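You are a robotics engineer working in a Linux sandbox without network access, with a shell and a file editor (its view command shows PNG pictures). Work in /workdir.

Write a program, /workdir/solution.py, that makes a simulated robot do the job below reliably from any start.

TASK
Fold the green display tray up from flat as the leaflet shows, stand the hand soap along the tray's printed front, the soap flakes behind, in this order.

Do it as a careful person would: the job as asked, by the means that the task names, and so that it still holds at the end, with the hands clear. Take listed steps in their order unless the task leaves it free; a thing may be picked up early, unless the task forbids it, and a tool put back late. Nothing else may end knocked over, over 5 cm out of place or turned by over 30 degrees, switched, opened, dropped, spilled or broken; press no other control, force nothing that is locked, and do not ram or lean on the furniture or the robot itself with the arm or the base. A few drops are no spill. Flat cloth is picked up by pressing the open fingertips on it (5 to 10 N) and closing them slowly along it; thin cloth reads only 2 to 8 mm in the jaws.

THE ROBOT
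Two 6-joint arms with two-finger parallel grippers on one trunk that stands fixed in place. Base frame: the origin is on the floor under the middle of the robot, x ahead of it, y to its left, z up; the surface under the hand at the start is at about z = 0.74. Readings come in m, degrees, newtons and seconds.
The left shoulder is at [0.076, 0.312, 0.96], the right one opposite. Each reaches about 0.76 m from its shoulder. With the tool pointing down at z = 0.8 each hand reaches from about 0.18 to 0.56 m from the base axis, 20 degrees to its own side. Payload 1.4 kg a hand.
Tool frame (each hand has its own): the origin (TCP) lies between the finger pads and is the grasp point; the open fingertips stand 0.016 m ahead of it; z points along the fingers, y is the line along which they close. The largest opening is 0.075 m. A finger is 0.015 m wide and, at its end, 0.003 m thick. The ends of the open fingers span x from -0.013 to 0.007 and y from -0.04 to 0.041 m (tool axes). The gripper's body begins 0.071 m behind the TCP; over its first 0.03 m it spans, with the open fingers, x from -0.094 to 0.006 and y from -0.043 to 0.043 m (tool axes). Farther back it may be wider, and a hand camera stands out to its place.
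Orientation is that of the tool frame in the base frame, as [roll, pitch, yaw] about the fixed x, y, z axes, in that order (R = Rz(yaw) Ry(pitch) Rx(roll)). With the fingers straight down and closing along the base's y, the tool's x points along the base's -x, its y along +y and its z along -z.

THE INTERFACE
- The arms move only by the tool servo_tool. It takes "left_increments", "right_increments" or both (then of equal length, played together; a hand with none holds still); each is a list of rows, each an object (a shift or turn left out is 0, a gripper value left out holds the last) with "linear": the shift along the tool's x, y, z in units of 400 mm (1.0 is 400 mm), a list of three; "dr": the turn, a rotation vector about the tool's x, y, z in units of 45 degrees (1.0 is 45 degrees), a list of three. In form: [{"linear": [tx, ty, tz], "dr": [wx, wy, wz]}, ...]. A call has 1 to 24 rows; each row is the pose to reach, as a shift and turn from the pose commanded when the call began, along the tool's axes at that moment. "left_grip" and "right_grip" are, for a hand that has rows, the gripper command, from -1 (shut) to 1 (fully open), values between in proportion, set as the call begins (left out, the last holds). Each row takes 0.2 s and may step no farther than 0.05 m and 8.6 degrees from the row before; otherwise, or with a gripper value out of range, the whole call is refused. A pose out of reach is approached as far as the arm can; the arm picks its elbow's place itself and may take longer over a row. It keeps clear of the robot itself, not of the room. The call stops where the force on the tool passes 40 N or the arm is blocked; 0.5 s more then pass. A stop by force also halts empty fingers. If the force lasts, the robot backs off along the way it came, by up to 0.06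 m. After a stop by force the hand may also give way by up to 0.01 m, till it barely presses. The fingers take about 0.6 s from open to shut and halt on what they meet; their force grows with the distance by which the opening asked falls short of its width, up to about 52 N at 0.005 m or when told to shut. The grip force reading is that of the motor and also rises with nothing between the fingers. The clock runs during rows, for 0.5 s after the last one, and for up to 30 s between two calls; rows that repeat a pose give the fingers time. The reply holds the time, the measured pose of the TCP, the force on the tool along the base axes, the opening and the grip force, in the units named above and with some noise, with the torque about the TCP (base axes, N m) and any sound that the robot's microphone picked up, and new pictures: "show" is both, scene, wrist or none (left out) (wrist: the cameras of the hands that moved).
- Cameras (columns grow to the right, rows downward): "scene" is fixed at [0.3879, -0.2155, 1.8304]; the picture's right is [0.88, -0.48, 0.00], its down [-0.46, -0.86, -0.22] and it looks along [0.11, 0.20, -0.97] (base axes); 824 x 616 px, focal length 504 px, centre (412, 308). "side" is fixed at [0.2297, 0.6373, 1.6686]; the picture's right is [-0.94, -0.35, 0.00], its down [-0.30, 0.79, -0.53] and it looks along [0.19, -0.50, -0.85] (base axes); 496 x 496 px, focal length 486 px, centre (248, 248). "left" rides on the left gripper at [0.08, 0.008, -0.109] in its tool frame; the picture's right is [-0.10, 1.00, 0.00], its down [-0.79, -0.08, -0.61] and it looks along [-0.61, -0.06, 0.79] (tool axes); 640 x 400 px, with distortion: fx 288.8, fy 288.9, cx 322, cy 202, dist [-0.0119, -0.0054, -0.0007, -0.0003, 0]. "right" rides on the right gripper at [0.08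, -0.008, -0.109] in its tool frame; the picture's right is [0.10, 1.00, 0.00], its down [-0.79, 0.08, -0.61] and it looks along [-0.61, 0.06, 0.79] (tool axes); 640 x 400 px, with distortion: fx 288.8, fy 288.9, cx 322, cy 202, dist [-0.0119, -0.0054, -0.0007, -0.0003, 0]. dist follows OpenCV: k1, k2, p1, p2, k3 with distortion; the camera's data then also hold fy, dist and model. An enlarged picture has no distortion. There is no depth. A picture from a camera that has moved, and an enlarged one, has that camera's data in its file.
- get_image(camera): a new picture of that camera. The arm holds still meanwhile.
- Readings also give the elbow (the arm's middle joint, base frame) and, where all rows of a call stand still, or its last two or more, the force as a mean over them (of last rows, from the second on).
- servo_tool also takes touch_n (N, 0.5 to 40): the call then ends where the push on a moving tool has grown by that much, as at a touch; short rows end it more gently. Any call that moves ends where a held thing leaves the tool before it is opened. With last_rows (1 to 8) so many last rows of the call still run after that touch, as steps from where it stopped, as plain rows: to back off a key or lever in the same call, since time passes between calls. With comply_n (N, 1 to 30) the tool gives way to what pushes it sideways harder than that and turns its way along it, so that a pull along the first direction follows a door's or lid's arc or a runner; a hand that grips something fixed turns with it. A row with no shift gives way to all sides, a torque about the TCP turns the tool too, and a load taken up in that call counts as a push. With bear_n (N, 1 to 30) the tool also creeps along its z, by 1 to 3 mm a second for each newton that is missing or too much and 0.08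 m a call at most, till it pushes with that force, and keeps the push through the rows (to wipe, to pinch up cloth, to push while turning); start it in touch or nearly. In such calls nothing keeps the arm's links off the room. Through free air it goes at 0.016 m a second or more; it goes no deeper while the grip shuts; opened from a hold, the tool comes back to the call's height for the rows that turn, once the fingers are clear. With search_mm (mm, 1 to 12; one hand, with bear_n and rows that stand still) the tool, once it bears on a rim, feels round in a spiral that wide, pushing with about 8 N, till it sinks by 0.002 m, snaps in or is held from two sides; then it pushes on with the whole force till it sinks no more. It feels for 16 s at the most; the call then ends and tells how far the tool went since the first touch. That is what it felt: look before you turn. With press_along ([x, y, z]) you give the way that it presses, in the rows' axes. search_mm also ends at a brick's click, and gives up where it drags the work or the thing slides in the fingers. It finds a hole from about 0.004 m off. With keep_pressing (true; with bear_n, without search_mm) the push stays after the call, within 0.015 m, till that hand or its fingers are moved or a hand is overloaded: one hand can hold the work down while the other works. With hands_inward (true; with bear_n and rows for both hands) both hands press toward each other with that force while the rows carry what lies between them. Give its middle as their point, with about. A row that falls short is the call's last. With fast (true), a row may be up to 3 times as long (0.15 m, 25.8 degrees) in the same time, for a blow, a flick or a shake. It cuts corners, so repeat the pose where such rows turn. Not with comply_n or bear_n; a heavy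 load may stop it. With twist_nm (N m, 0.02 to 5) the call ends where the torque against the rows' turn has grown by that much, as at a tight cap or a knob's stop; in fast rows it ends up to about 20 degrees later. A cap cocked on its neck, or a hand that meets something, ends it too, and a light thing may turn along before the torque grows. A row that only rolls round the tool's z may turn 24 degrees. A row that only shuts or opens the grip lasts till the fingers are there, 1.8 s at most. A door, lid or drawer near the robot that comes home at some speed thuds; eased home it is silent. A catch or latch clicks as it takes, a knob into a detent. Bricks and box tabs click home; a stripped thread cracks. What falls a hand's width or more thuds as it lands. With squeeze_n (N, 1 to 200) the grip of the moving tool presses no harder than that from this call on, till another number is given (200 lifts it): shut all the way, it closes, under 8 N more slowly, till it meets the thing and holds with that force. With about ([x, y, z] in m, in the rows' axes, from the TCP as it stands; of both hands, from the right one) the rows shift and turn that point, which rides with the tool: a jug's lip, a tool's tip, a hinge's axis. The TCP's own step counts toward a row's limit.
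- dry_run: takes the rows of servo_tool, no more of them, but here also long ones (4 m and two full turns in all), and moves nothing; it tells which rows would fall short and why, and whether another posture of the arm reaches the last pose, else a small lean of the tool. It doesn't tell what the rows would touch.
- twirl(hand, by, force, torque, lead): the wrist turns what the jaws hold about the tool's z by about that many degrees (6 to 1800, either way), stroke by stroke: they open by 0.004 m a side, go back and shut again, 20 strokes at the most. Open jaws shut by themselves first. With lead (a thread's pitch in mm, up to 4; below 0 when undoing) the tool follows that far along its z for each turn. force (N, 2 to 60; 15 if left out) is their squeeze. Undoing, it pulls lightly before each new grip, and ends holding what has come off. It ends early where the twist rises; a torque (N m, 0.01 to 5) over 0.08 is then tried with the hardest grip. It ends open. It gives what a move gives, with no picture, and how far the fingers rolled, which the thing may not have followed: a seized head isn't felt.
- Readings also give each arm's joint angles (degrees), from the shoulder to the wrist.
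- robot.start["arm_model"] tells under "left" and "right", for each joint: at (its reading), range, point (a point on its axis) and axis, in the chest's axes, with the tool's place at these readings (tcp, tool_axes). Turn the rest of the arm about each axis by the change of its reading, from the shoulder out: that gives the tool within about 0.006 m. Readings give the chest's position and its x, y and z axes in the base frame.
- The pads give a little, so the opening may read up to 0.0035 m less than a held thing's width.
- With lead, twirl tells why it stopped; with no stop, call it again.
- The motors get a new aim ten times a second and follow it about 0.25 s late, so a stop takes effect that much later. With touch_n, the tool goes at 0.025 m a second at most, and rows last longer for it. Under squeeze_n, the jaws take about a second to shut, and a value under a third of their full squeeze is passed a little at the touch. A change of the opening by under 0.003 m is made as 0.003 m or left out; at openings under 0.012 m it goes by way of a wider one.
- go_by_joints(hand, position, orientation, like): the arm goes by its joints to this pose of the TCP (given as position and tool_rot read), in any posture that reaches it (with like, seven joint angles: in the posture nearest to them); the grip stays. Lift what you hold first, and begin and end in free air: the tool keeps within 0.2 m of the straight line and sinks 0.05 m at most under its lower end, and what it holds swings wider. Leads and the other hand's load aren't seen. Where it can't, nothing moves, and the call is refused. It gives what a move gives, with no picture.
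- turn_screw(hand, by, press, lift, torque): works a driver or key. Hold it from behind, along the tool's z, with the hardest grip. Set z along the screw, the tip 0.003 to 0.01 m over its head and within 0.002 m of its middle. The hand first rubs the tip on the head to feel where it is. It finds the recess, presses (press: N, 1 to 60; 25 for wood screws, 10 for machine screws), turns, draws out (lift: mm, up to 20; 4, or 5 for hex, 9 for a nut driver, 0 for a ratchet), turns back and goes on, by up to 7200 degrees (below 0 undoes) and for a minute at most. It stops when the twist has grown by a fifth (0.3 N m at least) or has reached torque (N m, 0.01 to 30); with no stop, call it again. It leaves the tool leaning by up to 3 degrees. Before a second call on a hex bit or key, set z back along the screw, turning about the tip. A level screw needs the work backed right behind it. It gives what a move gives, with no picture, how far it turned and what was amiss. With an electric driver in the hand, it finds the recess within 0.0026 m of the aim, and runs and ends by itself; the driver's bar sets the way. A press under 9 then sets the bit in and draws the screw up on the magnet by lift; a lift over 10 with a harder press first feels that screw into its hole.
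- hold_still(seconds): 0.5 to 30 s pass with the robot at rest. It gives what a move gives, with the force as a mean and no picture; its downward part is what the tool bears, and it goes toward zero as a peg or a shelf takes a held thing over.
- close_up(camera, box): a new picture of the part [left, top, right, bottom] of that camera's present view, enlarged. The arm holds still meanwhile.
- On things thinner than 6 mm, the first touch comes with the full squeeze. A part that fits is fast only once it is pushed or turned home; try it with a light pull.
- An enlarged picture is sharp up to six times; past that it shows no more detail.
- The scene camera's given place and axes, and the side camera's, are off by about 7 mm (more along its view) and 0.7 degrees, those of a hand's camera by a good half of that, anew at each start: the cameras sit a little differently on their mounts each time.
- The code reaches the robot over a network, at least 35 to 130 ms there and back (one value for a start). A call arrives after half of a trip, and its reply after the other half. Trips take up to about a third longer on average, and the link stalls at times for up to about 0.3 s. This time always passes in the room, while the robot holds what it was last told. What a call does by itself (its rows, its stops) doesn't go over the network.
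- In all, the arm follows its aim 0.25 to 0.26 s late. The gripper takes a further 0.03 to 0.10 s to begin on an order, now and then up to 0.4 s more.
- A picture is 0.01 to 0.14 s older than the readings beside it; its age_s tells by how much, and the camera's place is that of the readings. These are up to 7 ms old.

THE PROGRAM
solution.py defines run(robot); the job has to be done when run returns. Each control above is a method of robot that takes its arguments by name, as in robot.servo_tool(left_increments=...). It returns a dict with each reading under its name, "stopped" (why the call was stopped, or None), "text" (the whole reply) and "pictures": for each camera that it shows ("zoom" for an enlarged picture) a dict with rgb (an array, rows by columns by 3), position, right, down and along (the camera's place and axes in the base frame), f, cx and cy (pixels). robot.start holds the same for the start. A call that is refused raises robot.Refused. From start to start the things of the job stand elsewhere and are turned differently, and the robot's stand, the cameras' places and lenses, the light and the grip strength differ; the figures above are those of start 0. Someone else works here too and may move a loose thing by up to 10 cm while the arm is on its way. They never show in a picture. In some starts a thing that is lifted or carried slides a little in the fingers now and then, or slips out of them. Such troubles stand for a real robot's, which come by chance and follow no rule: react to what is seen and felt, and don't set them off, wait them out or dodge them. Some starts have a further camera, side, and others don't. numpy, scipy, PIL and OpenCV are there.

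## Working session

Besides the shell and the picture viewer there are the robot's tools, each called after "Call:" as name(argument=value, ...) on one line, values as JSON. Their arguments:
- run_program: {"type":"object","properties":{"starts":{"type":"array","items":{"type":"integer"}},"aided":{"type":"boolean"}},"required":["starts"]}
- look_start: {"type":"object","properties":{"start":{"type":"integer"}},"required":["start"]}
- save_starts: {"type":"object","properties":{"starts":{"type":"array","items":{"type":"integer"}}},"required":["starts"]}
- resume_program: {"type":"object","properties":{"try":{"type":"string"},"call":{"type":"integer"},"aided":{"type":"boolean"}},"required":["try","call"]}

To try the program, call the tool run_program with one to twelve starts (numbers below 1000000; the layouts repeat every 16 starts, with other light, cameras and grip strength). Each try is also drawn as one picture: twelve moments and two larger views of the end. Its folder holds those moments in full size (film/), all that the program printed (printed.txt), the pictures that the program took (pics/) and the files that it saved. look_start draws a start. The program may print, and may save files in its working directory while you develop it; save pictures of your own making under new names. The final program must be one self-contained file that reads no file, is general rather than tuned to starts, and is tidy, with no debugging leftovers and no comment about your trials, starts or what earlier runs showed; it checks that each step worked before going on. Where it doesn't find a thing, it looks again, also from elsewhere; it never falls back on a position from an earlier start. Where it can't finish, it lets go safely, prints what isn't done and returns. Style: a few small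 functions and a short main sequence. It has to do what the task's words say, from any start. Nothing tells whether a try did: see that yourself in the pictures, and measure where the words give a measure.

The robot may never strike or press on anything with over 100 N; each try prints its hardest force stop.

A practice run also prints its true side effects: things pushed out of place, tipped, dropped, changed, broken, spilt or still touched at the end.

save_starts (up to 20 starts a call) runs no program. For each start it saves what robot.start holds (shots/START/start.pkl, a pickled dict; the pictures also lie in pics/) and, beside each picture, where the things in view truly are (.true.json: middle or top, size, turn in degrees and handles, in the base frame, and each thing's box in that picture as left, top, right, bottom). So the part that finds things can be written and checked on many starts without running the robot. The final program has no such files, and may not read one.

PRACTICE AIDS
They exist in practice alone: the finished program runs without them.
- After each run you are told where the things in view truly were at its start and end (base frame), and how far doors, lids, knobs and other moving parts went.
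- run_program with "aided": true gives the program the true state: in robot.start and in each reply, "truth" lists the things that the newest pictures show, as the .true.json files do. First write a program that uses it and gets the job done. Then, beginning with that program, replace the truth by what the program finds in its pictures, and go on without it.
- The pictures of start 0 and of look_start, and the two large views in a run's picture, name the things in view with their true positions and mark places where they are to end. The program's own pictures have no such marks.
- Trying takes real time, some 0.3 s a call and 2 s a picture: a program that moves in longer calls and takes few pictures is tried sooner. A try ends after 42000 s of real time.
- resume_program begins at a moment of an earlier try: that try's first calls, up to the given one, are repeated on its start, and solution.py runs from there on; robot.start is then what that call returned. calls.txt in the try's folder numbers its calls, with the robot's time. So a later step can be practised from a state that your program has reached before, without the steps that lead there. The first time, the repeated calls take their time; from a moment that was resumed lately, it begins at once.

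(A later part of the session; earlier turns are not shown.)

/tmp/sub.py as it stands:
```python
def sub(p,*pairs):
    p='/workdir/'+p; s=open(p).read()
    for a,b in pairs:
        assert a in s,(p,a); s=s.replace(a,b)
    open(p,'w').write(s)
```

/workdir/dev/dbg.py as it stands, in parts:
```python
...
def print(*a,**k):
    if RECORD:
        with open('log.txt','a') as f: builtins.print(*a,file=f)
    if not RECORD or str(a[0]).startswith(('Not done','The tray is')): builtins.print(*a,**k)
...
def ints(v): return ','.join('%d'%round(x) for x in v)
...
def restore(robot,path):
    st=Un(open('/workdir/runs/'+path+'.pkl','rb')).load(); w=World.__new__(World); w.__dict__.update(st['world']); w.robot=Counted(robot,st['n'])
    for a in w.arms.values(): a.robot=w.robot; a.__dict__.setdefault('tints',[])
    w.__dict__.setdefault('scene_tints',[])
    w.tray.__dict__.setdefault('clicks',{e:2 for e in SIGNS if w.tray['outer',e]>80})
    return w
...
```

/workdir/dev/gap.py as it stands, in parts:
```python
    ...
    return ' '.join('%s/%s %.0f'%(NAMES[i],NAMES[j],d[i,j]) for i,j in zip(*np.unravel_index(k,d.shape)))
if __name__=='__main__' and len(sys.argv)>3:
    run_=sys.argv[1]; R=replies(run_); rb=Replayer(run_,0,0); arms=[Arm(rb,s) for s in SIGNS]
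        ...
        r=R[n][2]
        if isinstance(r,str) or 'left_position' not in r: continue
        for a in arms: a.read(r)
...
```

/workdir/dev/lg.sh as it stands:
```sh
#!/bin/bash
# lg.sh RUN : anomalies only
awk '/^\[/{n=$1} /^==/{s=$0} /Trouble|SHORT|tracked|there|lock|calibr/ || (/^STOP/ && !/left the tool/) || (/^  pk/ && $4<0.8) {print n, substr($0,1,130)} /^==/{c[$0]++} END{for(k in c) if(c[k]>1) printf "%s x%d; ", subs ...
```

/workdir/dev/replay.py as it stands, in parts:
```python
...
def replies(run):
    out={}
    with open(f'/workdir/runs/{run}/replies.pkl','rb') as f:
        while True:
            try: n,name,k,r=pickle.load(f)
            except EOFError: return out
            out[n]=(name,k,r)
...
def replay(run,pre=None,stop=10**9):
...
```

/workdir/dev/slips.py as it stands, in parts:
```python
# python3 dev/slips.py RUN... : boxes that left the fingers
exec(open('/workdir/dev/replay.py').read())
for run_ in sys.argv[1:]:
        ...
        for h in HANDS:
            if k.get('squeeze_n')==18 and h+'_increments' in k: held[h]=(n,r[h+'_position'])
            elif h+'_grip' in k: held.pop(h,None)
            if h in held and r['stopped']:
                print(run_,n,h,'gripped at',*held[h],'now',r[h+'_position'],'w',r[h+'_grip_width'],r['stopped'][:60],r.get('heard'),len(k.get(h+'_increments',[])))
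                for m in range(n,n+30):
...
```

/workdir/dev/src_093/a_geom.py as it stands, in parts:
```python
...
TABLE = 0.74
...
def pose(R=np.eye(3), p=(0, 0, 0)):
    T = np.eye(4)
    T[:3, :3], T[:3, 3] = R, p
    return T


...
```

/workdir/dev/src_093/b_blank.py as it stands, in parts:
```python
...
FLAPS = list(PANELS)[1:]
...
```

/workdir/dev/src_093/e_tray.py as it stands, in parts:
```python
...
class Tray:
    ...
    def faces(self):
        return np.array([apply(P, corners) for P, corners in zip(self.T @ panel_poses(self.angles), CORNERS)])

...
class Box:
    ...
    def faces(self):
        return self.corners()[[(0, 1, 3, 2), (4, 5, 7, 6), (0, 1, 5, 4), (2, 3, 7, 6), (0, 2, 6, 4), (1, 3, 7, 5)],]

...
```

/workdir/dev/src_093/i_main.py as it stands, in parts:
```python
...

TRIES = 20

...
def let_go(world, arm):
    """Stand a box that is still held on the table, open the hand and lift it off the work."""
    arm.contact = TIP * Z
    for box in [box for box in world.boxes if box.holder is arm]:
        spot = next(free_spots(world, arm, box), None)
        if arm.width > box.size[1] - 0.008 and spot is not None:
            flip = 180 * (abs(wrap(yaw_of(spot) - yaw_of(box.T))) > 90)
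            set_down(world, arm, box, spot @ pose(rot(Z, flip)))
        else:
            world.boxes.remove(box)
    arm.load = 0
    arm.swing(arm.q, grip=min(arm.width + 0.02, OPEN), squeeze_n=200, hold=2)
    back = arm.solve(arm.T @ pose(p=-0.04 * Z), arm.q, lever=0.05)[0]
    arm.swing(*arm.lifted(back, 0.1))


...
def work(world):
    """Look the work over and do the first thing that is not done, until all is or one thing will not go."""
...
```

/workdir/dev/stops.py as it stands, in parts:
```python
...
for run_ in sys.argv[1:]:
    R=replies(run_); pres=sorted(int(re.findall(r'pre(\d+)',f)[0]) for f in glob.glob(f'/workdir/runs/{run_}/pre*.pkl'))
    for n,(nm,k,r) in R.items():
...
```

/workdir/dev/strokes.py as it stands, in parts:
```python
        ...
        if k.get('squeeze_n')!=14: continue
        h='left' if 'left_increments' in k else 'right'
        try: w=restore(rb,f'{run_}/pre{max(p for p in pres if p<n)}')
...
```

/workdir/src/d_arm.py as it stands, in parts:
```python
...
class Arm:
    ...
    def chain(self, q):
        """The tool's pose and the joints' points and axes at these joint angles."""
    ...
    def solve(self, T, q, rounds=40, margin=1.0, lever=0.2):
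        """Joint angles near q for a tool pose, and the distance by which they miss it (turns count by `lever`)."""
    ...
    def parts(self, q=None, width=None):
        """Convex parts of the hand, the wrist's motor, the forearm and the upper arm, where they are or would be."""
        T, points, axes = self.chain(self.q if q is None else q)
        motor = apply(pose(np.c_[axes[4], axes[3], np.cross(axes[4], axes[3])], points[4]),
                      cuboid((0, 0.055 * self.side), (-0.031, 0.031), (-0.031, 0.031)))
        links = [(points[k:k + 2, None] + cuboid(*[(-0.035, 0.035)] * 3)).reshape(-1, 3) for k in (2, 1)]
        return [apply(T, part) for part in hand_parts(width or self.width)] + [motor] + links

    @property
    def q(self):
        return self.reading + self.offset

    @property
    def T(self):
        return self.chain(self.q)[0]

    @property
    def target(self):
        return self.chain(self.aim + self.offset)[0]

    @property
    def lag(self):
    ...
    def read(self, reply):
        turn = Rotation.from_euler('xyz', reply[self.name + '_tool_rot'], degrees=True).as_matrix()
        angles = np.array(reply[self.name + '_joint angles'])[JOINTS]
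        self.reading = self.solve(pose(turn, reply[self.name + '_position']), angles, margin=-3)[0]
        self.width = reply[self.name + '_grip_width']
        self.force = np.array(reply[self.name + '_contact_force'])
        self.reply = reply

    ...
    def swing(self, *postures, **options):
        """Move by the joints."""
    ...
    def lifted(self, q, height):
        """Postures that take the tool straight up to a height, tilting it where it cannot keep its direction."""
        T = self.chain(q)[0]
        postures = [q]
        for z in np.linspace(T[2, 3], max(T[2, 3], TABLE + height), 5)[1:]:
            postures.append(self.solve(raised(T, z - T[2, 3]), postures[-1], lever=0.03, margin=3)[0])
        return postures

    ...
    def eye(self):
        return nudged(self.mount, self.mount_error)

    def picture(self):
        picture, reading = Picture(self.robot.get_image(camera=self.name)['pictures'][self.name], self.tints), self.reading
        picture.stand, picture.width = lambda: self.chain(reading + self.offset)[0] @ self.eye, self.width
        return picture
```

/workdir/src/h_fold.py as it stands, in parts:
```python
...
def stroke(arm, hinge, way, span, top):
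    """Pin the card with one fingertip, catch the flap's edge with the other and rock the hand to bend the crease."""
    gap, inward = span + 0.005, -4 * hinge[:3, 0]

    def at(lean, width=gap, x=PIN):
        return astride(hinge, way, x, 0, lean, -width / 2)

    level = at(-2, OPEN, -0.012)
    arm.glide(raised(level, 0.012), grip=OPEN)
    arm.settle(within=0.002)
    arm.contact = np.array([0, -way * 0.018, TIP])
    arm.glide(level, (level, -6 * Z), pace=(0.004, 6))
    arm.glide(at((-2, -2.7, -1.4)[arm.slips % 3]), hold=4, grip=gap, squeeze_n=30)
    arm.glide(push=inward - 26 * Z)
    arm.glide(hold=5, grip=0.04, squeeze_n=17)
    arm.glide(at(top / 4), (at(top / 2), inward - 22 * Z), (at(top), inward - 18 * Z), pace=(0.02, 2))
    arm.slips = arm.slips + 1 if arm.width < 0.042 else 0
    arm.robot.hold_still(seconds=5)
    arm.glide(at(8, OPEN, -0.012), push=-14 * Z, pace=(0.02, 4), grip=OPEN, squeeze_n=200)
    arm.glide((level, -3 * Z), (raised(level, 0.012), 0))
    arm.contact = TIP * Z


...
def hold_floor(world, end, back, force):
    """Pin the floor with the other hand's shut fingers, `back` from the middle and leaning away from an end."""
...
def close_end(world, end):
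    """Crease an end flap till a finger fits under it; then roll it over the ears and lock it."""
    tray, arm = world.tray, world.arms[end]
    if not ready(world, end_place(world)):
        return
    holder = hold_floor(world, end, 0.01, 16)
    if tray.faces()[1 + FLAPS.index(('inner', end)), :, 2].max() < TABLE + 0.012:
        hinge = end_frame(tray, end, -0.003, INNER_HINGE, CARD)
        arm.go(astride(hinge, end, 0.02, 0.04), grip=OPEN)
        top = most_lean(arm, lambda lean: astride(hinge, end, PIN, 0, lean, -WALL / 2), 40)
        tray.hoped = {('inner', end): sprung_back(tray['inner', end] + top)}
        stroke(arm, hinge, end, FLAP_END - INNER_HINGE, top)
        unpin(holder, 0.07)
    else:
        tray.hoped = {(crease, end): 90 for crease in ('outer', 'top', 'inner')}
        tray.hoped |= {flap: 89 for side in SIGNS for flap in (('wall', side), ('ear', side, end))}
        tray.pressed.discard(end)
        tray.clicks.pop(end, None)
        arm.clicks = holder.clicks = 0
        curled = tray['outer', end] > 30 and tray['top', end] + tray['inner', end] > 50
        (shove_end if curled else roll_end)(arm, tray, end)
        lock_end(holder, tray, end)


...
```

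```bash
cd /workdir && cat > /tmp/a.py <<'E'
exec(open('/workdir/dev/replay.py').read())
for run_ in sorted(os.listdir('runs')):
    R=replies(run_)
    for n,(name,k,r) in R.items():
        if name=='hold_still' and k['seconds']==5 and r['left_position'][2]<0.8 and r['right_position'][2]<0.8:
            mv='left' if 'left_increments' in R[n-1][1] else 'right'; o='left' if mv=='right' else 'right'
            p=R[n-2][2]
            print(run_[4:],n,mv[0],'roll %.0f'%r[mv+'_tool_rot'][0],'dy %.3f'%(r['left_position'][1]-r['right_position'][1]),'x %.2f'%r[mv+'_position'][0],'other F',np.round(p[o+'_contact_force']),np.round(r[o+'_contact_force']),'moved',np.round(1000*(np.array(r[o+'_position'])-p[o+'_position'])),np.round(np.array(r[o+'_joint angles'])-p[o+'_joint angles'],1)[[0,1,3,4,5,6]])
E
python3 /tmp/a.py
```

```text
start48 436 l roll 142 dy 0.182 x 0.42 other F [ 1.  1. 21.] [ 1. -2. 20.] moved [-0.  0.  0.] [ 0.   0.   0.1 -0.1 -0.2  0. ]
start48 554 r roll -142 dy 0.186 x 0.42 other F [-1.  1. 20.] [-1.  1. 19.] moved [-0.  0.  0.] [ 0.   0.   0.   0.  -0.1  0. ]
start50 440 l roll 142 dy 0.189 x 0.38 other F [-2. -1. 22.] [-2. -1. 21.] moved [-0.  0.  0.] [ 0.   0.   0.   0.  -0.1  0. ]
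start50 562 r roll -140 dy 0.189 x 0.39 other F [-1.  1. 20.] [-1.  0. 21.] moved [-0.  0.  0.] [ 0.   0.   0.1 -0.1 -0.2 -0.1]
start51 531 l roll 143 dy 0.177 x 0.38 other F [ 0. -0. 20.] [ 1. -1. 19.] moved [-0. -0.  0.] [ 0.   0.   0.   0.  -0.1  0. ]
start51 637 r roll -143 dy 0.178 x 0.40 other F [-1.  0. 20.] [-2.  1. 22.] moved [-0.  0.  0.] [ 0.   0.   0.   0.  -0.2  0. ]
start55 454 l roll 143 dy 0.194 x 0.37 other F [ 1. -0. 20.] [ 2. -1. 20.] moved [ 0. -0.  0.] [0.  0.  0.1 0.  0.  0.1]
start55 660 r roll -143 dy 0.191 x 0.39 other F [-2.  2. 21.] [-2.  2. 20.] moved [-0.  0.  0.] [-0.1  0.   0.   0.  -0.1  0. ]
start57 415 l roll 139 dy 0.191 x 0.39 other F [-1. -3. 21.] [-1. -2. 20.] moved [ 0. -0.  0.] [0.  0.1 0.  0.  0.  0. ]
start57 531 r roll -142 dy 0.192 x 0.38 other F [-3.  0. 22.] [-4.  1. 22.] moved [0. 0. 0.] [-0.1  0.   0.   0.  -0.1  0. ]
start59 411 l roll 142 dy 0.189 x 0.38 other F [-3. -1. 20.] [-1. -1. 19.] moved [-1.  0.  0.] [-0.1  0.1  0.  -0.1 -0.5 -0.1]
start59 532 r roll -139 dy 0.192 x 0.39 other F [ 0.  2. 20.] [ 1.  1. 20.] moved [-0.  0.  0.] [ 0.   0.   0.1 -0.1 -0.1  0. ]
start60 429 l roll 140 dy 0.197 x 0.37 other F [ 2. -1. 20.] [ 1. -2. 20.] moved [-0.  0.  0.] [ 0.   0.   0.  -0.1  0.   0. ]
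start60 545 r roll -142 dy 0.199 x 0.38 other F [-3.  2. 22.] [-4.  2. 21.] moved [-0. -0.  0.] [ 0.   0.  -0.1  0.  -0.2  0. ]
start61 349 l roll 141 dy 0.187 x 0.37 other F [ 1.  0. 21.] [ 1. -0. 21.] moved [-0. -0.  0.] [ 0.  -0.1  0.1  0.  -0.1  0. ]
start61 482 r roll -142 dy 0.188 x 0.39 other F [-1.  1. 21.] [-1.  1. 21.] moved [-0.  0.  0.] [0. 0. 0. 0. 0. 0.]
start63 439 l roll 143 dy 0.183 x 0.40 other F [ 0. -2. 22.] [ 0. -2. 21.] moved [ 0. -0.  0.] [-0.1  0.1  0.   0.  -0.1  0.1]
start63 568 r roll -141 dy 0.186 x 0.39 other F [-1. -1. 21.] [-1.  1. 21.] moved [-0.  0.  0.] [-0.1  0.1  0.1  0.  -0.2 -0.1]
start52 456 l roll 143 dy 0.190 x 0.37 other F [-1. -3. 22.] [-1. -3. 21.] moved [-0. -0.  0.] [-0.1  0.   0.   0.  -0.1  0. ]
start52 560 r roll -138 dy 0.191 x 0.37 other F [-2.  1. 20.] [-2.  1. 20.] moved [-0.  0.  0.] [ 0.   0.1 -0.1  0.  -0.1  0. ]
start54 459 l roll 141 dy 0.198 x 0.37 other F [ 0. -1. 20.] [ 0. -1. 21.] moved [-0. -0.  0.] [0.  0.  0.1 0.  0.  0. ]
start62 643 l roll 144 dy 0.172 x 0.39 other F [ 1. -0. 19.] [ 0.  0. 19.] moved [-0. -0.  0.] [ 0.   0.   0.   0.  -0.1  0.1]
start62 756 r roll -142 dy 0.174 x 0.40 other F [-2.  1. 19.] [-2.  1. 20.] moved [-0.  0.  0.] [ 0.   0.   0.   0.  -0.1  0. ]
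start64 432 l roll 142 dy 0.182 x 0.41 other F [-1. -1. 21.] [-0. -1. 21.] moved [ 0. -0.  0.] [ 0.   0.   0.   0.  -0.1 -0.1]
start64 561 r roll -142 dy 0.185 x 0.42 other F [-0.  0. 19.] [-2.  2. 20.] moved [-0.  0.  0.] [ 0.   0.   0.1  0.  -0.2  0. ]
start65 442 l roll 141 dy 0.200 x 0.37 other F [-1. -1. 21.] [-1. -2. 22.] moved [-0.  0.  0.] [ 0.   0.   0.   0.  -0.1  0. ]
start65 631 r roll -141 dy 0.198 x 0.37 other F [-2.  1. 22.] [-2.  1. 23.] moved [0. 0. 0.] [ 0.   0.   0.1 -0.1 -0.1  0. ]
start66 391 l roll 142 dy 0.188 x 0.37 other F [-1. -2. 20.] [ 1. -1. 20.] moved [-0. -0.  0.] [-0.1  0.   0.   0.  -0.2  0. ]
start66 516 r roll -140 dy 0.191 x 0.38 other F [ 1.  0. 21.] [ 1.  0. 20.] moved [0. 0. 0.] [-0.1  0.   0.   0.  -0.1  0. ]
start68 423 l roll 143 dy 0.192 x 0.38 other F [ 0. -1. 20.] [ 1. -1. 21.] moved [ 0. -0.  0.] [ 0.   0.   0.  -0.1 -0.1 -0.1]
start68 597 r roll -139 dy 0.190 x 0.37 other F [ 1.  0. 18.] [ 2. -1. 18.] moved [-0.  0.  0.] [-0.1  0.   0.1  0.  -0.1  0.1]
start69 447 l roll 144 dy 0.177 x 0.41 other F [ 0. -0. 20.] [ 1. -0. 21.] moved [-1.  0.  0.] [-0.1  0.   0.1 -0.2 -0.5  0. ]
start69 617 r roll -141 dy 0.179 x 0.42 other F [-1. -1. 21.] [-2.  0. 22.] moved [0. 0. 0.] [-0.1  0.   0.   0.   0.   0. ]
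start70 398 l roll 141 dy 0.197 x 0.38 other F [-2. -3. 20.] [-1. -4. 21.] moved [ 0. -0.  0.] [ 0.   0.   0.   0.1 -0.1  0. ]
start70 521 r roll -140 dy 0.196 x 0.38 other F [-0.  1. 21.] [-1.  2. 21.] moved [-0.  0.  0.] [ 0.   0.   0.   0.  -0.2  0. ]
start72 471 l roll 143 dy 0.188 x 0.39 other F [-2.  0. 19.] [-1. -0. 20.] moved [-0.  0.  0.] [ 0.   0.   0.  -0.1 -0.1  0.1]
start72 584 r roll -138 dy 0.187 x 0.36 other F [-2. -1. 21.] [-2.  1. 21.] moved [0. 0. 0.] [-0.1  0.   0.   0.  -0.1  0. ]
start74 444 l roll 141 dy 0.196 x 0.37 other F [-1. -2. 20.] [-1. -4. 21.] moved [ 0. -0.  0.] [0.  0.  0.  0.1 0.  0. ]
start74 561 r roll -140 dy 0.199 x 0.37 other F [-5.  1. 22.] [-4.  0. 22.] moved [0. 0. 0.] [-0.1  0.   0.   0.  -0.1  0. ]
start78 460 l roll 144 dy 0.174 x 0.38 other F [ 2.  1. 18.] [ 2.  1. 19.] moved [-0. -0.  0.] [ 0.   0.   0.   0.  -0.1  0. ]
start78 567 r roll -143 dy 0.175 x 0.39 other F [ 1.  0. 19.] [ 1. -0. 19.] moved [-0.  0.  0.] [-0.1  0.   0.  -0.1 -0.1 -0.1]
```

```bash
cd /workdir && cat > dev/near.py <<'E'
# nearest approach of the two arms' modelled parts in recorded runs
exec(open('/workdir/dev/replay.py').read())
from scipy.optimize import minimize
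from scipy.spatial import ConvexHull
NAMES='f1 f2 body cam wrist motor fore upper'.split()
def gjk(A,B):
    x=A.mean(0)-B.mean(0)
    for _ in range(200):
        s=A[(A@x).argmin()]-B[(B@x).argmax()]; d=x-s
        if d@x<1e-7: break
        x=x-np.clip(d@x/(d@d),0,1)*d
    return np.linalg.norm(x)
def sep(a,b):
    return min((gjk(A,B),NAMES[i],NAMES[j]) for i,A in enumerate(a) for j,B in enumerate(b) if np.linalg.norm(A.mean(0)-B.mean(0))<0.35) if any(np.linalg.norm(A.mean(0)-B.mean(0))<0.35 for A in a for B in b) else (1,'','')
def arms_of(run_):
    pre=sorted(glob.glob(f'/workdir/runs/{run_}/pre*.pkl'))[0]
    class R0: start=None; Refused=Exception
    return restore(R0,pre[14:-4]).arms
def at(arms,r):
    for a in arms.values(): a.read(r); a.offset[:]=a.usual_offset
    return sep(arms[1].parts(),arms[-1].parts())
if __name__=='__main__' and len(sys.argv)>1:
  for run_ in sys.argv[1:]:
    R=replies(run_); arms=arms_of(run_); out=[]
    for n,(name,k,r) in R.items():
        if isinstance(r,dict) and 'left_position' in r and np.linalg.norm(np.array(r['left_position'])-r['right_position'])<0.3 and name!='get_image':
            d=at(arms,r)
            if d[0]<0.04: out.append((n,d,r['left_tool_rot'][0],r['right_tool_rot'][0]))
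    groups=[]
    for o in out:
        if groups and o[0]-groups[-1][-1][0]<4: groups[-1].append(o)
        else: groups.append([o])
    print(run_,' | '.join('%d-%d %.0f %s/%s'%(g[0][0],g[-1][0],1000*m[1][0],*m[1][1:]) for g in groups for m in [min(g,key=lambda o:o[1][0])]))
E
python3 dev/near.py 097_start54 096_start55 097_start65 097_start68 097_start78 097_start69
```

```text
097_start54 458-459 12 motor/motor | 488-496 34 body/f1 | 501-508 34 body/f1 | 557-586 26 body/body | 627-671 0 motor/motor
096_start55 453-454 9 motor/motor | 484-492 36 f2/f2 | 506-508 35 cam/f1 | 555-588 23 body/body | 626-631 8 motor/wrist | 659-660 11 motor/motor | 692-692 40 f2/body | 698-713 27 body/body
097_start65 441-442 9 motor/motor | 471-471 38 body/f1 | 486-491 33 body/body | 542-573 27 body/body | 630-631 10 motor/wrist | 662-685 29 body/body
097_start68 422-423 12 wrist/motor | 453-461 34 fore/motor | 468-475 33 fore/motor | 524-557 25 body/body | 596-597 10 motor/wrist | 628-632 31 body/body | 637-652 25 body/body
097_start78 459-460 12 motor/motor | 490-526 28 body/body | 566-567 11 motor/wrist | 598-613 26 body/body
097_start69 446-447 15 wrist/motor | 478-486 29 fore/motor | 500-502 24 fore/motor | 547-577 25 body/body | 616-617 14 motor/motor | 648-668 26 body/body
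```

```bash
cd /workdir && for s in 62 65 68 69 70 72 74 78 52; do echo "-- $s"; dev/lg.sh 097_start$s | grep -v -E 'calibr|lock 16 .* 2$' ; done
```

```text
-- 62
[523] Trouble: an ear was missed
[523]   tracked [0.82 0.82 0.82]
[832]   there soap [ 0.3577 -0.0732] 143.3291 180
[908] Trouble: a box was not gripped squarely
[908]   there soap [0.2613 0.4963] 54.54883 100
raise the long walls x18; roll the right end over x2; stand soap box 3 in the tray x2; roll the left end over x2; fold the left ears in x4; 
-- 65
   tracked [0.83]
[37]   pk 112 r 0.79 tip 1,0,1 T -2,3,0
[195] Trouble: a wall was not gripped
[445] Trouble: an end was not tucked in
[515]   tracked [0.76 0.86 0.87]
[634]   tracked [0.9  0.88 0.78]
[687]   tracked [0.89]
raise the long walls x11; roll the right end over x2; press the left end home x2; roll the left end over x4; fold the left ears in x2; 
-- 68
[37]   there soap [0.435 0.52 ] 102.33789 128
[209]   there soap [0.435 0.52 ] 102.39746 128
[290]   tracked [0.87 0.86 0.83]
[312]   tracked [0.86]
[312]   there soap [0.435 0.52 ] 100.04883 128
[426] Trouble: an end was not tucked in
[559]   there soap [0.435 0.52 ] 100.97168 128
[600]   tracked [0.84 0.84 0.83]
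[654]   there soap [0.435 0.52 ] 100.37988 128
[793] Trouble: a box caught on the way into the tray
raise the long walls x10; roll the right end over x2; stand flakes box 1 in the tray x2; press the right end home x2; roll the left end over x4; fold the left ears in x2; 
-- 69
[139] Trouble: a wall was not gripped
[194] Trouble: a wall was not gripped
[213] Trouble: a wall was not gripped
[450] Trouble: an end was not tucked in
[725]   tracked [0.88]
[889]   pk 928 r 0.65 tip 2,0,1 T -1,0,0 f -2,1,4,-1,0,-1
[889] Trouble: a box caught on the way into the tray
[889]   pk 944 r 0.43 tip 0,0,0 f 0,0,0,0,0,0
raise the long walls x14; roll the right end over x2; stand soap box 1 in the tray x2; press the right end home x2; stand flakes box 2 in the tray x3; roll the left end over x4; fold the left ears in x2; 
-- 70
[37]   pk 112 l 0.54 tip 0,0,0 s 0,0,0,0,0,0
[269]   tracked [0.87 0.88 0.86]
[290]   tracked [0.85]
[401]   tracked [0.83 0.83 0.82]
[524]   tracked [0.81 0.81 0.8 ]
[601]   there soap [ 0.4158 -0.0681] 123.2041 174
[675]   pk 685 l 0.01 tip 0,0,0 s 0,0,0,0,0,0
[675] Trouble: the soap is not where it was
raise the long walls x9; roll the right end over x2; stand soap box 3 in the tray x2; press the right end home x2; press the left end home x2; roll the left end over x2; fold the left ears in x2; 
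-- 72
   there soap [0.3112 0.3915] 15.541016 28
[321]   tracked [0.86 0.87 0.85]
[342]   pk 353 r 0.58 tip 0,0,0 T 0,0,0
[342] Trouble: the tray is not where it was
[342]   tracked [0.88]
[357]   tracked [0.8]
[587]   tracked [0.84 0.87 0.86]
[668]   there soap [ 0.4134 -0.0771] 112.984375 171
[788] Trouble: stopped in row 6 (right hand): the held thing left the tool; the commanded pose is now the measured one
[809]   there soap [0.4207 0.0508] 51.831055 70
[809]   there soap [ 0.4182 -0.0198] 22.345703 38
[865]   there soap [0.4211 0.0512] 54.231445 70
[865]   there soap [ 0.4182 -0.0194] 21.376953 31
raise the long walls x10; roll the right end over x2; stand flakes box 1 in the tray x2; find the printed front x2; press the right end home x2; roll the left end over x2; fold the left ears in x2; 
-- 74
[49]   pk 60 l 0.08 tip 0,0,0 s 0,0,0,0,0,0
[49] Trouble: the soap is not where it was
[64]   pk 165 r 0.51 tip 0,0,0 f 0,0,0,0,0,0
[564]   tracked [0.89 0.85 0.84]
[634]   tracked [0.89]
[634]   there soap [ 0.4124 -0.0816] 126.73828 173
[673]   there soap [ 0.4155 -0.02  ] 73.42383 95
[707]   tracked [0.83]
raise the long walls x9; roll the right end over x3; roll the left end over x2; fold the left ears in x2; 
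-- 78
[570]   tracked [0.82 0.81 0.79]
[648]   pk 658 l 0.17 tip 0,0,0 s 0,0,0,0,0,0
[648] Trouble: the soap is not where it was
[662]   there soap [ 0.3449 -0.0737] 137.7998 180
raise the long walls x12; roll the right end over x2; stand soap box 1 in the tray x2; press the right end home x2; roll the left end over x2; fold the left ears in x2; 
-- 52
[37] Trouble: stopped in row 15 (left hand): the held thing left the tool; the commanded pose is now the measured one
[327]   tracked [0.87 0.87 0.86]
[349]   tracked [0.87]
raise the long walls x11; roll the right end over x2; press the right end home x2; roll the left end over x2; fold the left ears in x2; 
```

```bash
cd /workdir && grep -E '^\[|Trouble|aside' runs/097_start62/log.txt | head -32 | cut -c1-170; echo; grep -E '^\[|Trouble|aside' runs/097_start69/log.txt | head -24 | cut -c1-170
```

```text
[56] 188s 0.344,0.011,8 err -15,-0,0.8
  aside soap [0.2695 0.316 ] [0.255 0.52 ]
  aside soap [0.3978 0.3167] [0.4  0.52]
  aside flakes [ 0.402  -0.3529] [ 0.4   -0.535]
  aside flakes [ 0.4991 -0.2066] [ 0.265 -0.6  ]
  aside soap [0.5565 0.0538] [0.51  0.505]
[148] 356s 0.372,-0.001,8 err -14,-0,0.6
[171] 418s 0.375,-0.001,7 err -13,0,0.0
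[191] 474s 0.389,-0.001,7 err -13,-0,-0.0 W-12/14
[211] 526s 0.388,-0.001,7 err -13,-0,0.1 W-12/14
[231] 581s 0.383,-0.001,7 err -13,-0,0.2 W-12/14
[251] 634s 0.394,0.001,8 err -13,1,0.8 W-28/30
[269] 669s 0.373,0.006,8 err -13,1,0.2 W-28/30
[291] 726s 0.371,0.006,9 err -12,1,0.6 W-52/53
[313] 798s 0.374,-0.000,30 err -13,1,1.0 W-81/82
[334] 854s 0.371,-0.002,30 err -13,1,0.2 W+4/4 W-81/82
[354] 910s 0.369,-0.002,31 err -13,1,0.6 W+5/6 W-81/82
[374] 961s 0.366,-0.004,31 err -13,1,0.8 W+6/6 W-81/82
[394] 1015s 0.361,-0.009,31 err -13,1,0.1 W+6/7 W-81/81
[414] 1069s 0.357,-0.012,32 err -13,1,0.7 W+7/8 W-81/81
[434] 1124s 0.347,-0.017,32 err -14,-0,0.1 W+18/20 W-81/81
[451] 1149s 0.370,0.000,30 err -13,0,0.4 W+19/20 W-81/82
[471] 1200s 0.361,-0.004,30 err -13,1,0.4 W+35/37 W-81/82
[493] 1261s 0.376,0.005,29 err -14,-2,0.4 W+83/83 W-86/81
[504] 1276s 0.375,0.004,29 err -15,-3,0.2 W+83/83 W-88/81
[523] 1310s 0.383,0.003,1 err -13,1,0.9 W+82/83 W-82/82
Trouble: an ear was missed
[547] 1360s 0.404,-0.015,-10 err -13,-3,0.2 W+81/82 W-82/82 E-+35/10
[565] 1386s 0.388,-0.005,-1 err -12,-3,0.7 W+81/82 W-82/82 E-+34/10
[593] 1449s 0.387,-0.004,-1 err -13,-2,0.3 W+82/83 W-82/82 E++87/89 E-+86/87
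[620] 1512s 0.387,-0.003,-1 err -13,-1,0.5 W+83/84 W-82/82 E++87/89 E-+86/87 E+-88/89 E--85/87
[646] 1579s 0.387,-0.004,-2 err -12,-1,0.1 W+72/72 W-82/82 E++88/89 E-+86/87 I+17/15 E+-88/89 E--85/87

[37] 163s 0.475,0.100,-4 err -9,4,-0.5
  aside flakes [ 0.4378 -0.2545] [ 0.44  -0.535]
  aside soap [0.6146 0.2802] [0.425 0.52 ]
[81] 245s 0.424,0.013,-4 err -9,3,0.0
[101] 297s 0.432,0.013,-4 err -11,2,0.1 W-12/9
[120] 349s 0.436,0.013,-4 err -10,2,0.2 W-19/17
[139] 407s 0.437,0.013,-4 err -10,1,0.3 W-25/24
Trouble: a wall was not gripped
[158] 437s 0.452,0.014,-4 err -10,2,-0.6 W-24/24
[174] 464s 0.417,-0.005,-5 err -10,1,0.1 W-24/24
[194] 515s 0.419,-0.004,-5 err -11,1,-0.0 W-32/31
Trouble: a wall was not gripped
[213] 546s 0.431,-0.006,-5 err -11,1,-0.0 W-33/32
Trouble: a wall was not gripped
[231] 576s 0.447,-0.005,-5 err -11,1,-0.0 W-32/32
[247] 605s 0.419,-0.002,-6 err -9,1,0.1 W-32/32
[269] 675s 0.438,-0.005,-48 err -10,1,0.3 W-84/82
[291] 735s 0.438,-0.004,-48 err -9,1,0.0 W+21/22 W-83/82
[311] 793s 0.437,-0.004,-48 err -9,0,-0.0 W+40/40 W-83/82
[335] 865s 0.441,-0.005,-47 err -9,0,-0.3 W+84/83 W-83/82
[345] 879s 0.440,-0.004,-47 err -10,1,-0.3 W+83/83 W-84/82
[363] 913s 0.412,-0.003,-1 err -9,0,-0.1 W+83/83 W-82/82
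[390] 977s 0.409,-0.002,-0 err -10,1,-0.0 W+83/83 W-82/82 E++88/87 E-+87/88
[421] 1045s 0.408,-0.001,-1 err -10,2,0.4 W+83/84 W-83/82 E++88/87 E-+87/88 E+-90/87 E--89/88
```

```bash
cd /workdir && cat > dev/strokes.py <<'E'
exec(open('/workdir/dev/replay.py').read())
for run_ in sys.argv[1:]:
    R=replies(run_); print(run_)
    for n,(name,k,r) in R.items():
        if name=='hold_still' and k['seconds']==5:
            mv='left' if 'left_increments' in R[n-1][1] else 'right'
            m=max(j for j in range(n-8,n) if R[j][1].get('squeeze_n')==30)
            def lean(j):
                Rm=Rotation.from_euler('xyz',R[j][2][mv+'_tool_rot'],degrees=True).as_matrix(); return np.degrees(np.arcsin(Rm[2,1]))
            print(' ',n,mv[0],'w',ints([1000*R[j][2][mv+'_grip_width'] for j in range(m,n+1)]),'lean',np.round([lean(j) for j in range(m-1,n+1)],1),'z',ints([1000*(R[j][2][mv+'_position'][2]-.756) for j in range(m-1,m+3)]),'Fz',ints([R[j][2][mv+'_contact_force'][2] for j in range(m-1,n+1)]))
E
python3 dev/strokes.py 097_start62 097_start78 097_start69 097_start64
```

```text
097_start62
  169 l w 58,58,57,39,39,39 lean [  1.5   1.1   0.8   0.8 -37.2 -37.2 -37.3] z 1,2,-1,-2 Fz 7,6,24,25,16,16,15
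  189 l w 57,57,57,46,39,39 lean [  1.9   2.3   2.    2.  -35.7 -35.5 -35.6] z 1,1,-2,-2 Fz 8,8,26,27,13,16,16
  209 l w 57,57,57,41,41,41 lean [-0.2  0.9  0.3  0.3 40.6 42.7 42.8] z 0,3,-5,-6 Fz 8,3,22,23,15,19,18
  229 l w 57,57,56,39,39,39 lean [-0.1  0.3 -0.6 -0.6 40.2 42.2 42.3] z 0,2,-6,-6 Fz 7,3,23,23,17,18,18
  249 l w 57,57,56,47,47,47 lean [  2.    2.5   2.1   2.2 -37.2 -37.1 -37.2] z 1,1,-3,-3 Fz 7,7,26,26,17,17,17
  289 l w 58,58,40,39,39,39 lean [  1.    1.2   1.    2.7 -36.3 -36.4 -36.5] z 2,1,-2,-3 Fz 7,7,25,24,16,16,15
  332 l w 57,57,56,39,39,39 lean [-1.7 -2.  -2.7 -2.7 39.3 40.9 41. ] z 0,1,-5,-5 Fz 8,2,22,22,18,20,19
  352 l w 56,56,55,39,39,39 lean [-1.8 -0.7 -1.  -0.9 39.2 41.3 41.4] z -1,2,-4,-4 Fz 8,2,22,21,19,20,19
  372 l w 56,56,55,38,38,38 lean [-2.  -1.7 -2.3 -2.3 38.9 40.8 41. ] z 0,2,-4,-5 Fz 7,2,22,22,19,19,19
  392 l w 57,56,56,41,41,41 lean [-1.9 -2.2 -2.7 -2.6 39.4 41.  41.1] z -1,1,-5,-5 Fz 8,1,22,22,20,20,20
  412 l w 57,57,56,39,39,39 lean [-2.1 -0.8 -1.4 -1.4 38.6 40.9 41.1] z 0,2,-4,-4 Fz 8,2,23,23,19,18,19
  432 l w 57,57,56,49,49,49 lean [-2.2 -2.3 -2.9 -2.9 38.4 40.1 40.2] z -1,2,-5,-4 Fz 9,2,22,21,21,22,21
  469 l w 57,57,56,46,43,43 lean [-1.8 -1.8 -2.5 -2.4 38.9 41.9 42. ] z 0,2,-5,-5 Fz 8,3,21,22,22,22,22
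  643 l w 55,55,54,41,41 lean [-4.  -3.7 -3.5 -3.4 35.9 35.9] z 1,1,-3,-3 Fz 6,5,24,24,17,17
  756 r w 56,56,55,40,40 lean [  3.    2.2   2.1   2.1 -37.5 -37.5] z 1,2,-3,-3 Fz 7,5,24,25,18,19
097_start78
  147 l w 57,57,56,40,40,40 lean [  1.8   1.6   1.1   1.1 -37.2 -37.3 -37.4] z 1,2,-2,-2 Fz 8,8,26,26,17,17,16
  167 l w 57,57,57,38,38,38 lean [  1.7   2.3   1.9   2.  -37.1 -37.3 -37.4] z 1,1,-3,-3 Fz 7,7,26,28,16,16,17
  187 l w 58,58,58,40,40,40 lean [ 0.4  1.   0.3  0.4 40.7 42.6 42.9] z 0,2,-6,-6 Fz 8,4,24,23,17,19,19
  208 l w 57,57,57,38,38,38 lean [ 0.2  0.5 -0.4 -0.4 40.2 42.6 42.7] z 0,2,-6,-6 Fz 8,4,23,24,17,16,18
  230 l w 58,58,58,49,49,48 lean [  1.8   2.    1.6   1.6 -37.7 -37.8 -37.8] z 1,1,-2,-3 Fz 6,6,27,26,17,17,18
  268 l w 57,57,56,42,42,42 lean [  2.    1.6   1.3   1.3 -36.3 -36.5 -36.6] z 1,2,-2,-2 Fz 6,5,26,25,18,18,17
  311 l w 57,57,56,49,49,49 lean [-1.5 -1.9 -2.4 -2.5 38.9 41.2 41.4] z 0,1,-5,-5 Fz 7,2,22,21,23,21,20
  331 l w 57,57,56,42,42,42 lean [-1.8 -2.2 -2.7 -2.6 40.1 41.5 41.6] z 0,2,-5,-5 Fz 7,1,22,22,21,20,20
  460 l w 56,56,55,41,41 lean [-4.8 -5.1 -5.  -5.  35.9 36. ] z 1,1,-3,-3 Fz 6,4,24,25,17,18
  567 r w 56,56,56,40,40 lean [  2.7   2.1   2.    2.  -37.2 -37.3] z 1,2,-2,-2 Fz 8,5,24,25,19,18
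097_start69
  99 r w 58,57,56,41,41 lean [-4.4 -4.  -3.5 -3.7 27.5 27.6] z 3,4,1,1 Fz 8,7,28,27,17,18
  118 r w 58,58,57,49,49 lean [-4.5 -4.5 -4.1 -4.1 24.6 24.7] z 3,4,0,0 Fz 8,7,28,29,18,18
  137 r w 57,57,57,48,48 lean [-4.4 -3.9 -3.5 -3.3 24.7 24.8] z 3,4,0,0 Fz 8,7,28,27,18,18
  192 r w 57,57,57,45,45 lean [-4.3 -4.2 -3.8 -3.9 28.6 28.7] z 3,4,1,1 Fz 8,6,27,27,17,17
  289 r w 58,58,58,49,49,49 lean [  0.1   0.2   0.7   0.7 -42.8 -44.6 -44.8] z 0,2,-3,-3 Fz 9,4,23,24,21,21,20
  309 r w 57,57,57,43,43,43 lean [  0.1   0.6   1.    1.  -42.7 -44.4 -44.5] z 0,2,-4,-3 Fz 9,4,24,23,19,20,20
  447 l w 55,55,54,42,42 lean [-4.5 -4.2 -4.2 -4.2 36.1 36.5] z 0,0,-4,-4 Fz 8,5,26,27,19,19
  617 r w 55,55,54,42,42 lean [  1.4   1.2   1.3   1.3 -38.6 -38.7] z -1,0,-4,-4 Fz 8,4,24,25,19,18
097_start64
  149 r w 58,58,57,41,41,41 lean [  3.7   3.4   3.7   3.8 -38.5 -40.9 -41.1] z 0,2,-2,-2 Fz 8,2,22,22,17,19,20
  170 r w 57,56,56,49,49,49 lean [  3.7   3.8   4.    4.2 -38.8 -40.9 -41.3] z 0,2,-2,-3 Fz 9,2,22,22,17,20,19
  193 r w 57,57,55,42,42,42 lean [  3.6   3.6   4.1   4.3 -38.8 -41.7 -41.9] z 0,2,-2,-3 Fz 9,2,21,22,17,19,20
  216 r w 57,57,42,40,40,40 lean [  3.4   3.7   4.7   5.5 -37.7 -40.6 -40.9] z 0,2,-4,-2 Fz 8,2,24,23,16,22,21
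  261 r w 57,57,57,38,38,38 lean [ 0.1 -0.1 -0.5 -0.6 42.8 44.9 45.1] z 4,4,-1,-1 Fz 8,8,27,27,19,19,18
  281 r w 58,58,57,48,48,48 lean [-0.   0.9  0.6  0.5 43.5 45.6 45.7] z 3,5,2,1 Fz 9,3,23,23,21,20,19
  301 r w 56,56,40,40,40,40 lean [ 0.1 -0.3 -0.6 -1.6 42.2 44.4 44.6] z 3,4,1,0 Fz 10,3,24,23,21,20,20
  432 l w 55,55,54,42,42 lean [-2.5 -2.9 -2.7 -2.8 37.7 37.8] z -1,0,-4,-3 Fz 8,6,25,26,18,19
  561 r w 56,56,55,42,41 lean [  3.2   4.2   4.    4.  -37.6 -37.7] z 0,0,-2,-3 Fz 8,7,28,28,20,20
```

```bash
cd /workdir && cat dev/slips.py; python3 dev/slips.py 097_start52 097_start72 096_start61 096_start63 2>&1 | cut -c1-250
```

```text
# python3 dev/slips.py RUN... : boxes that left the fingers
exec(open('/workdir/dev/replay.py').read())
for run_ in sys.argv[1:]:
    R=replies(run_); held={}
    for n,(nm,k,r) in R.items():
        if not isinstance(r,dict) or nm!='servo_tool': continue
        for h in HANDS:
            if k.get('squeeze_n')==18 and h+'_increments' in k: held[h]=(n,r[h+'_position'])
            elif h+'_grip' in k: held.pop(h,None)
            if h in held and r['stopped']:
                print(run_,n,h,'gripped at',*held[h],'now',r[h+'_position'],'w',r[h+'_grip_width'],r['stopped'][:60],r.get('heard'),len(k.get(h+'_increments',[])))
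                for m in range(n,n+30):
                    t=R.get(m,(0,0,{}))[2].get('truth')
                    if t:
                        B=[x for x in tr(R[m][2]) if x['name'].endswith('box') and np.hypot(*(np.array(x['centre'])-r[h+'_position'])[:2])<0.15]
                        if B: print('   ',m,[(x['name'][:6],x['centre'],x['yaw']) for x in B]); break
                held.pop(h)
097_start52 96 left gripped at 95 [0.4858, 0.2875, 0.8199] now [0.5517, 0.4093, 0.8558] w 0.0228 stopped in row 15 (left hand): the held thing left the tool; None 21
    96 [('hand s', [0.45, 0.512, 0.78], 31.0), ('hand s', [0.535, 0.358, 0.78], 32.0)]
097_start72 805 right gripped at 804 [0.4544, -0.5187, 0.8538] now [0.4596, -0.5164, 0.8886] w 0.0304 stopped in row 6 (right hand): the held thing left the tool; None 24
    805 [('soap f', [0.327, -0.549, 0.802], -42.0), ('soap f', [0.459, -0.527, 0.802], 151.0)]
```

```bash
cd /workdir && cat > /tmp/a.py <<'E'
import sys; sys.argv=sys.argv[:1]
exec(open('/workdir/dev/near.py').read())
R=replies('097_start54'); arms=arms_of('097_start54')
for n in (400,459,490,505,560,570,580,610,627,630,632,640):
    d=at(arms,R[n][2]); W=[a.chain(a.q)[1][4] for a in arms.values()]
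    print(n,d,np.linalg.norm(W[0]-W[1]).round(3))
at(arms,R[640][2])
for side in (1,-1):
    a=arms[side]; back = a.solve(a.T @ pose(p=-0.04 * Z), a.q, lever=0.05)[0]
    for sp in (0,2.5,4):
        print(side,sp,[round(1000*sep(a.parts(q-sp*(k+1)*np.eye(6)[0]),a.other.parts())[0]) for k,q in enumerate(a.lifted(back,0.1))])
E
python3 /tmp/a.py
```

```text
400 (np.float64(0.09945317977624106), 'f1', 'body') 0.261
459 (np.float64(0.011686975830775461), 'motor', 'motor') 0.125
490 (np.float64(0.03534106037506562), 'f2', 'f1') 0.277
505 (np.float64(0.03465950011916267), 'body', 'body') 0.273
560 (np.float64(0.03615626100525889), 'f2', 'f1') 0.277
570 (np.float64(0.03045507524382986), 'body', 'body') 0.268
580 (np.float64(0.027882262545658617), 'body', 'body') 0.266
610 (1, '', '') 0.953
627 (np.float64(0.007469155878658968), 'motor', 'wrist') 0.122
630 (np.float64(0.014001413619416488), 'body', 'wrist') 0.179
632 (np.float64(0.000586646485203545), 'body', 'motor') 0.118
640 (np.float64(9.742643150319418e-06), 'f2', 'motor') 0.122
1 0 [5, 5, 5, 5, 5]
1 2.5 [15, 25, 39, 52, 66]
1 4 [21, 41, 63, 87, 107]
-1 0 [0, 0, 0, 0, 0]
-1 2.5 [0, 19, 38, 54, 69]
-1 4 [10, 41, 66, 88, 113]
```

```bash
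cd /workdir && cat dev/sub.py; python3 - <<'E'
exec(open('/workdir/dev/sub.py').read())
sub('src/i_main.py',
("TRIES = 20","TRIES = 30"),
('''    """Stand a box that is still held on the table, open the hand and lift it off the work."""''','''    """Stand a box that is still held on the table, open the hand and lift it off the work and away from the other."""'''),
('''    arm.swing(*arm.lifted(back, 0.1))
''','''    outward = -3 * np.eye(6)[0] * (np.linalg.norm(arm.wrist - arm.other.wrist) < 0.2)
    arm.swing(*[q + k * outward for k, q in enumerate(arm.lifted(back, 0.1), 1)])
'''))
sub('src/d_arm.py',
('''    @property
    def lag(self):''','''    @property
    def wrist(self):
        return self.chain(self.q)[1][4]

    @property
    def lag(self):'''))
sub('src/h_fold.py',
('''    holder = hold_floor(world, end, 0.01, 16)
    if tray.faces()[1 + FLAPS.index(('inner', end)), :, 2].max() < TABLE + 0.012:
''','''    flat = tray.faces()[1 + FLAPS.index(('inner', end)), :, 2].max() < TABLE + 0.012
    holder = hold_floor(world, end, 0.038 if flat else 0.01, 16)
    if flat:
'''))
E
./mk.sh "RESUME='097_start54/pre632'" "UNTIL='step is stand_in_tray'"
```

```text
def sub(p,*pairs):
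    p='/workdir/'+p; s=open(p).read()
    for a,b in pairs:
        assert a in s,(p,a); s=s.replace(a,b)
    open(p,'w').write(s)
```

Call:
resume_program(try="097_start54", call=632, aided=true)

```text
start 54: the program ran to its end; ended at 1635 s after 88 calls; force stops 1, the hardest at 40 N; side effects: none; picture: runs/098_start54/film.png
truly, at the start (base frame, m): green display tray middle [0.416, 0.005, 0.741], turned 102.0 degrees; hand soap box middle [0.399, 0.408, 0.78], turned -163.0 degrees; hand soap box middle [0.348, 0.308, 0.78], turned -81.0 degrees; hand soap box middle [0.601, 0.106, 0.78], turned 93.0 degrees; soap flakes box middle [0.311, -0.308, 0.802], turned -142.0 degrees; soap flakes box middle [0.439, -0.339, 0.802], turned 2.0 degrees; green display tray left back ear middle [0.358, -0.142, 0.741], turned to 0.0 degrees (shut 90.0, open 0.0); green display tray back wall middle [0.33, -0.013, 0.741], turned to 0.0 degrees (shut 90.0, open 0.0); green display tray left outer wall middle [0.444, -0.127, 0.741], turned to 0.0 degrees (shut 90.0, open 0.0); green display tray left wall top middle [0.45, -0.156, 0.741], turned to 0.0 degrees (shut 90.0, open 0.0); green display tray left inner wall middle [0.455, -0.185, 0.741], turned to 0.0 degrees (shut 90.0, open 0.0); green display tray left front ear middle [0.528, -0.107, 0.741], turned to 0.0 degrees (shut 90.0, open 0.0); green display tray right back ear middle [0.305, 0.117, 0.741], turned to 0.0 degrees (shut 90.0, open 0.0); green display tray front wall middle [0.503, 0.023, 0.741], turned to 0.0 degrees (shut 90.0, open 0.0); green display tray right outer wall middle [0.389, 0.137, 0.741], turned to 0.0 degrees (shut 90.0, open 0.0); green display tray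 right inner wall middle [0.377, 0.195, 0.741], turned to 0.0 degrees (shut 90.0, open 0.0)
truly, at the end (base frame, m): green display tray middle [0.382, 0.009, 0.741], turned 86.0 degrees; hand soap box middle [0.447, 0.515, 0.78], turned -151.0 degrees; hand soap box middle [0.32, 0.523, 0.78], turned -139.0 degrees; hand soap box middle [0.385, 0.613, 0.78], turned 44.0 degrees; soap flakes box middle [0.327, -0.539, 0.802], turned 138.0 degrees; soap flakes box middle [0.457, -0.512, 0.802], turned -28.0 degrees; green display tray right wall top middle [0.39, 0.114, 0.795], turned to 89.5 degrees (shut 90.0, open 0.0); green display tray left wall top middle [0.375, -0.096, 0.794], turned to 92.3 degrees (shut 90.0, open 0.0); green display tray right back ear middle [0.355, 0.116, 0.767], turned to 89.5 degrees (shut 90.0, open 0.0); green display tray right outer wall middle [0.39, 0.117, 0.768], turned to 89.5 degrees (shut 90.0, open 0.0); green display tray right inner wall middle [0.39, 0.11, 0.769], turned to 89.7 degrees (shut 90.0, open 0.0); green display tray left outer wall middle [0.374, -0.099, 0.768], turned to 89.5 degrees (shut 90.0, open 0.0); green display tray left back ear middle [0.34, -0.093, 0.767], turned to 89.5 degrees (shut 90.0, open 0.0); green display tray left inner wall middle [0.375, -0.092, 0.768], turned to 87.0 degrees (shut 90.0, open 0.0); green display tray right front ear middle [0.424, 0.111, 0.767], turned to 89.5 degrees (shut 90.0, open 0.0); green display tray left front ear middle [0.409, -0.098, 0.767], turned to 89.5 degrees (shut 90.0, open 0.0)
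truly, parts that move: green display tray left back ear turns from 90 (shut) to 0 (open) degrees: 0 at the start, -3.8 to 168 on the way, 89.5 at the end; green display tray back wall turns from 90 (shut) to 0 (open) degrees: 0 at the start, 0 to 137.5 on the way, 89.3 at the end; green display tray left outer wall turns from 90 (shut) to 0 (open) degrees: 0 at the start, -0.3 to 90.3 on the way, 89.5 at the end; green display tray left wall top turns from 90 (shut) to 0 (open) degrees: 0 at the start, -2.4 to 98.1 on the way, 92.3 at the end; green display tray left inner wall turns from 90 (shut) to 0 (open) degrees: 0 at the start, 0 to 108.5 on the way, 87 at the end; green display tray left front ear turns from 90 (shut) to 0 (open) degrees: 0 at the start, -7.7 to 171 on the way, 89.5 at the end; green display tray right back ear turns from 90 (shut) to 0 (open) degrees: 0 at the start, -3.8 to 165.8 on the way, 89.5 at the end; green display tray front wall turns from 90 (shut) to 0 (open) degrees: 0 at the start, 0 to 140.1 on the way, 89.4 at the end
Not done: cut off by the development cap
```

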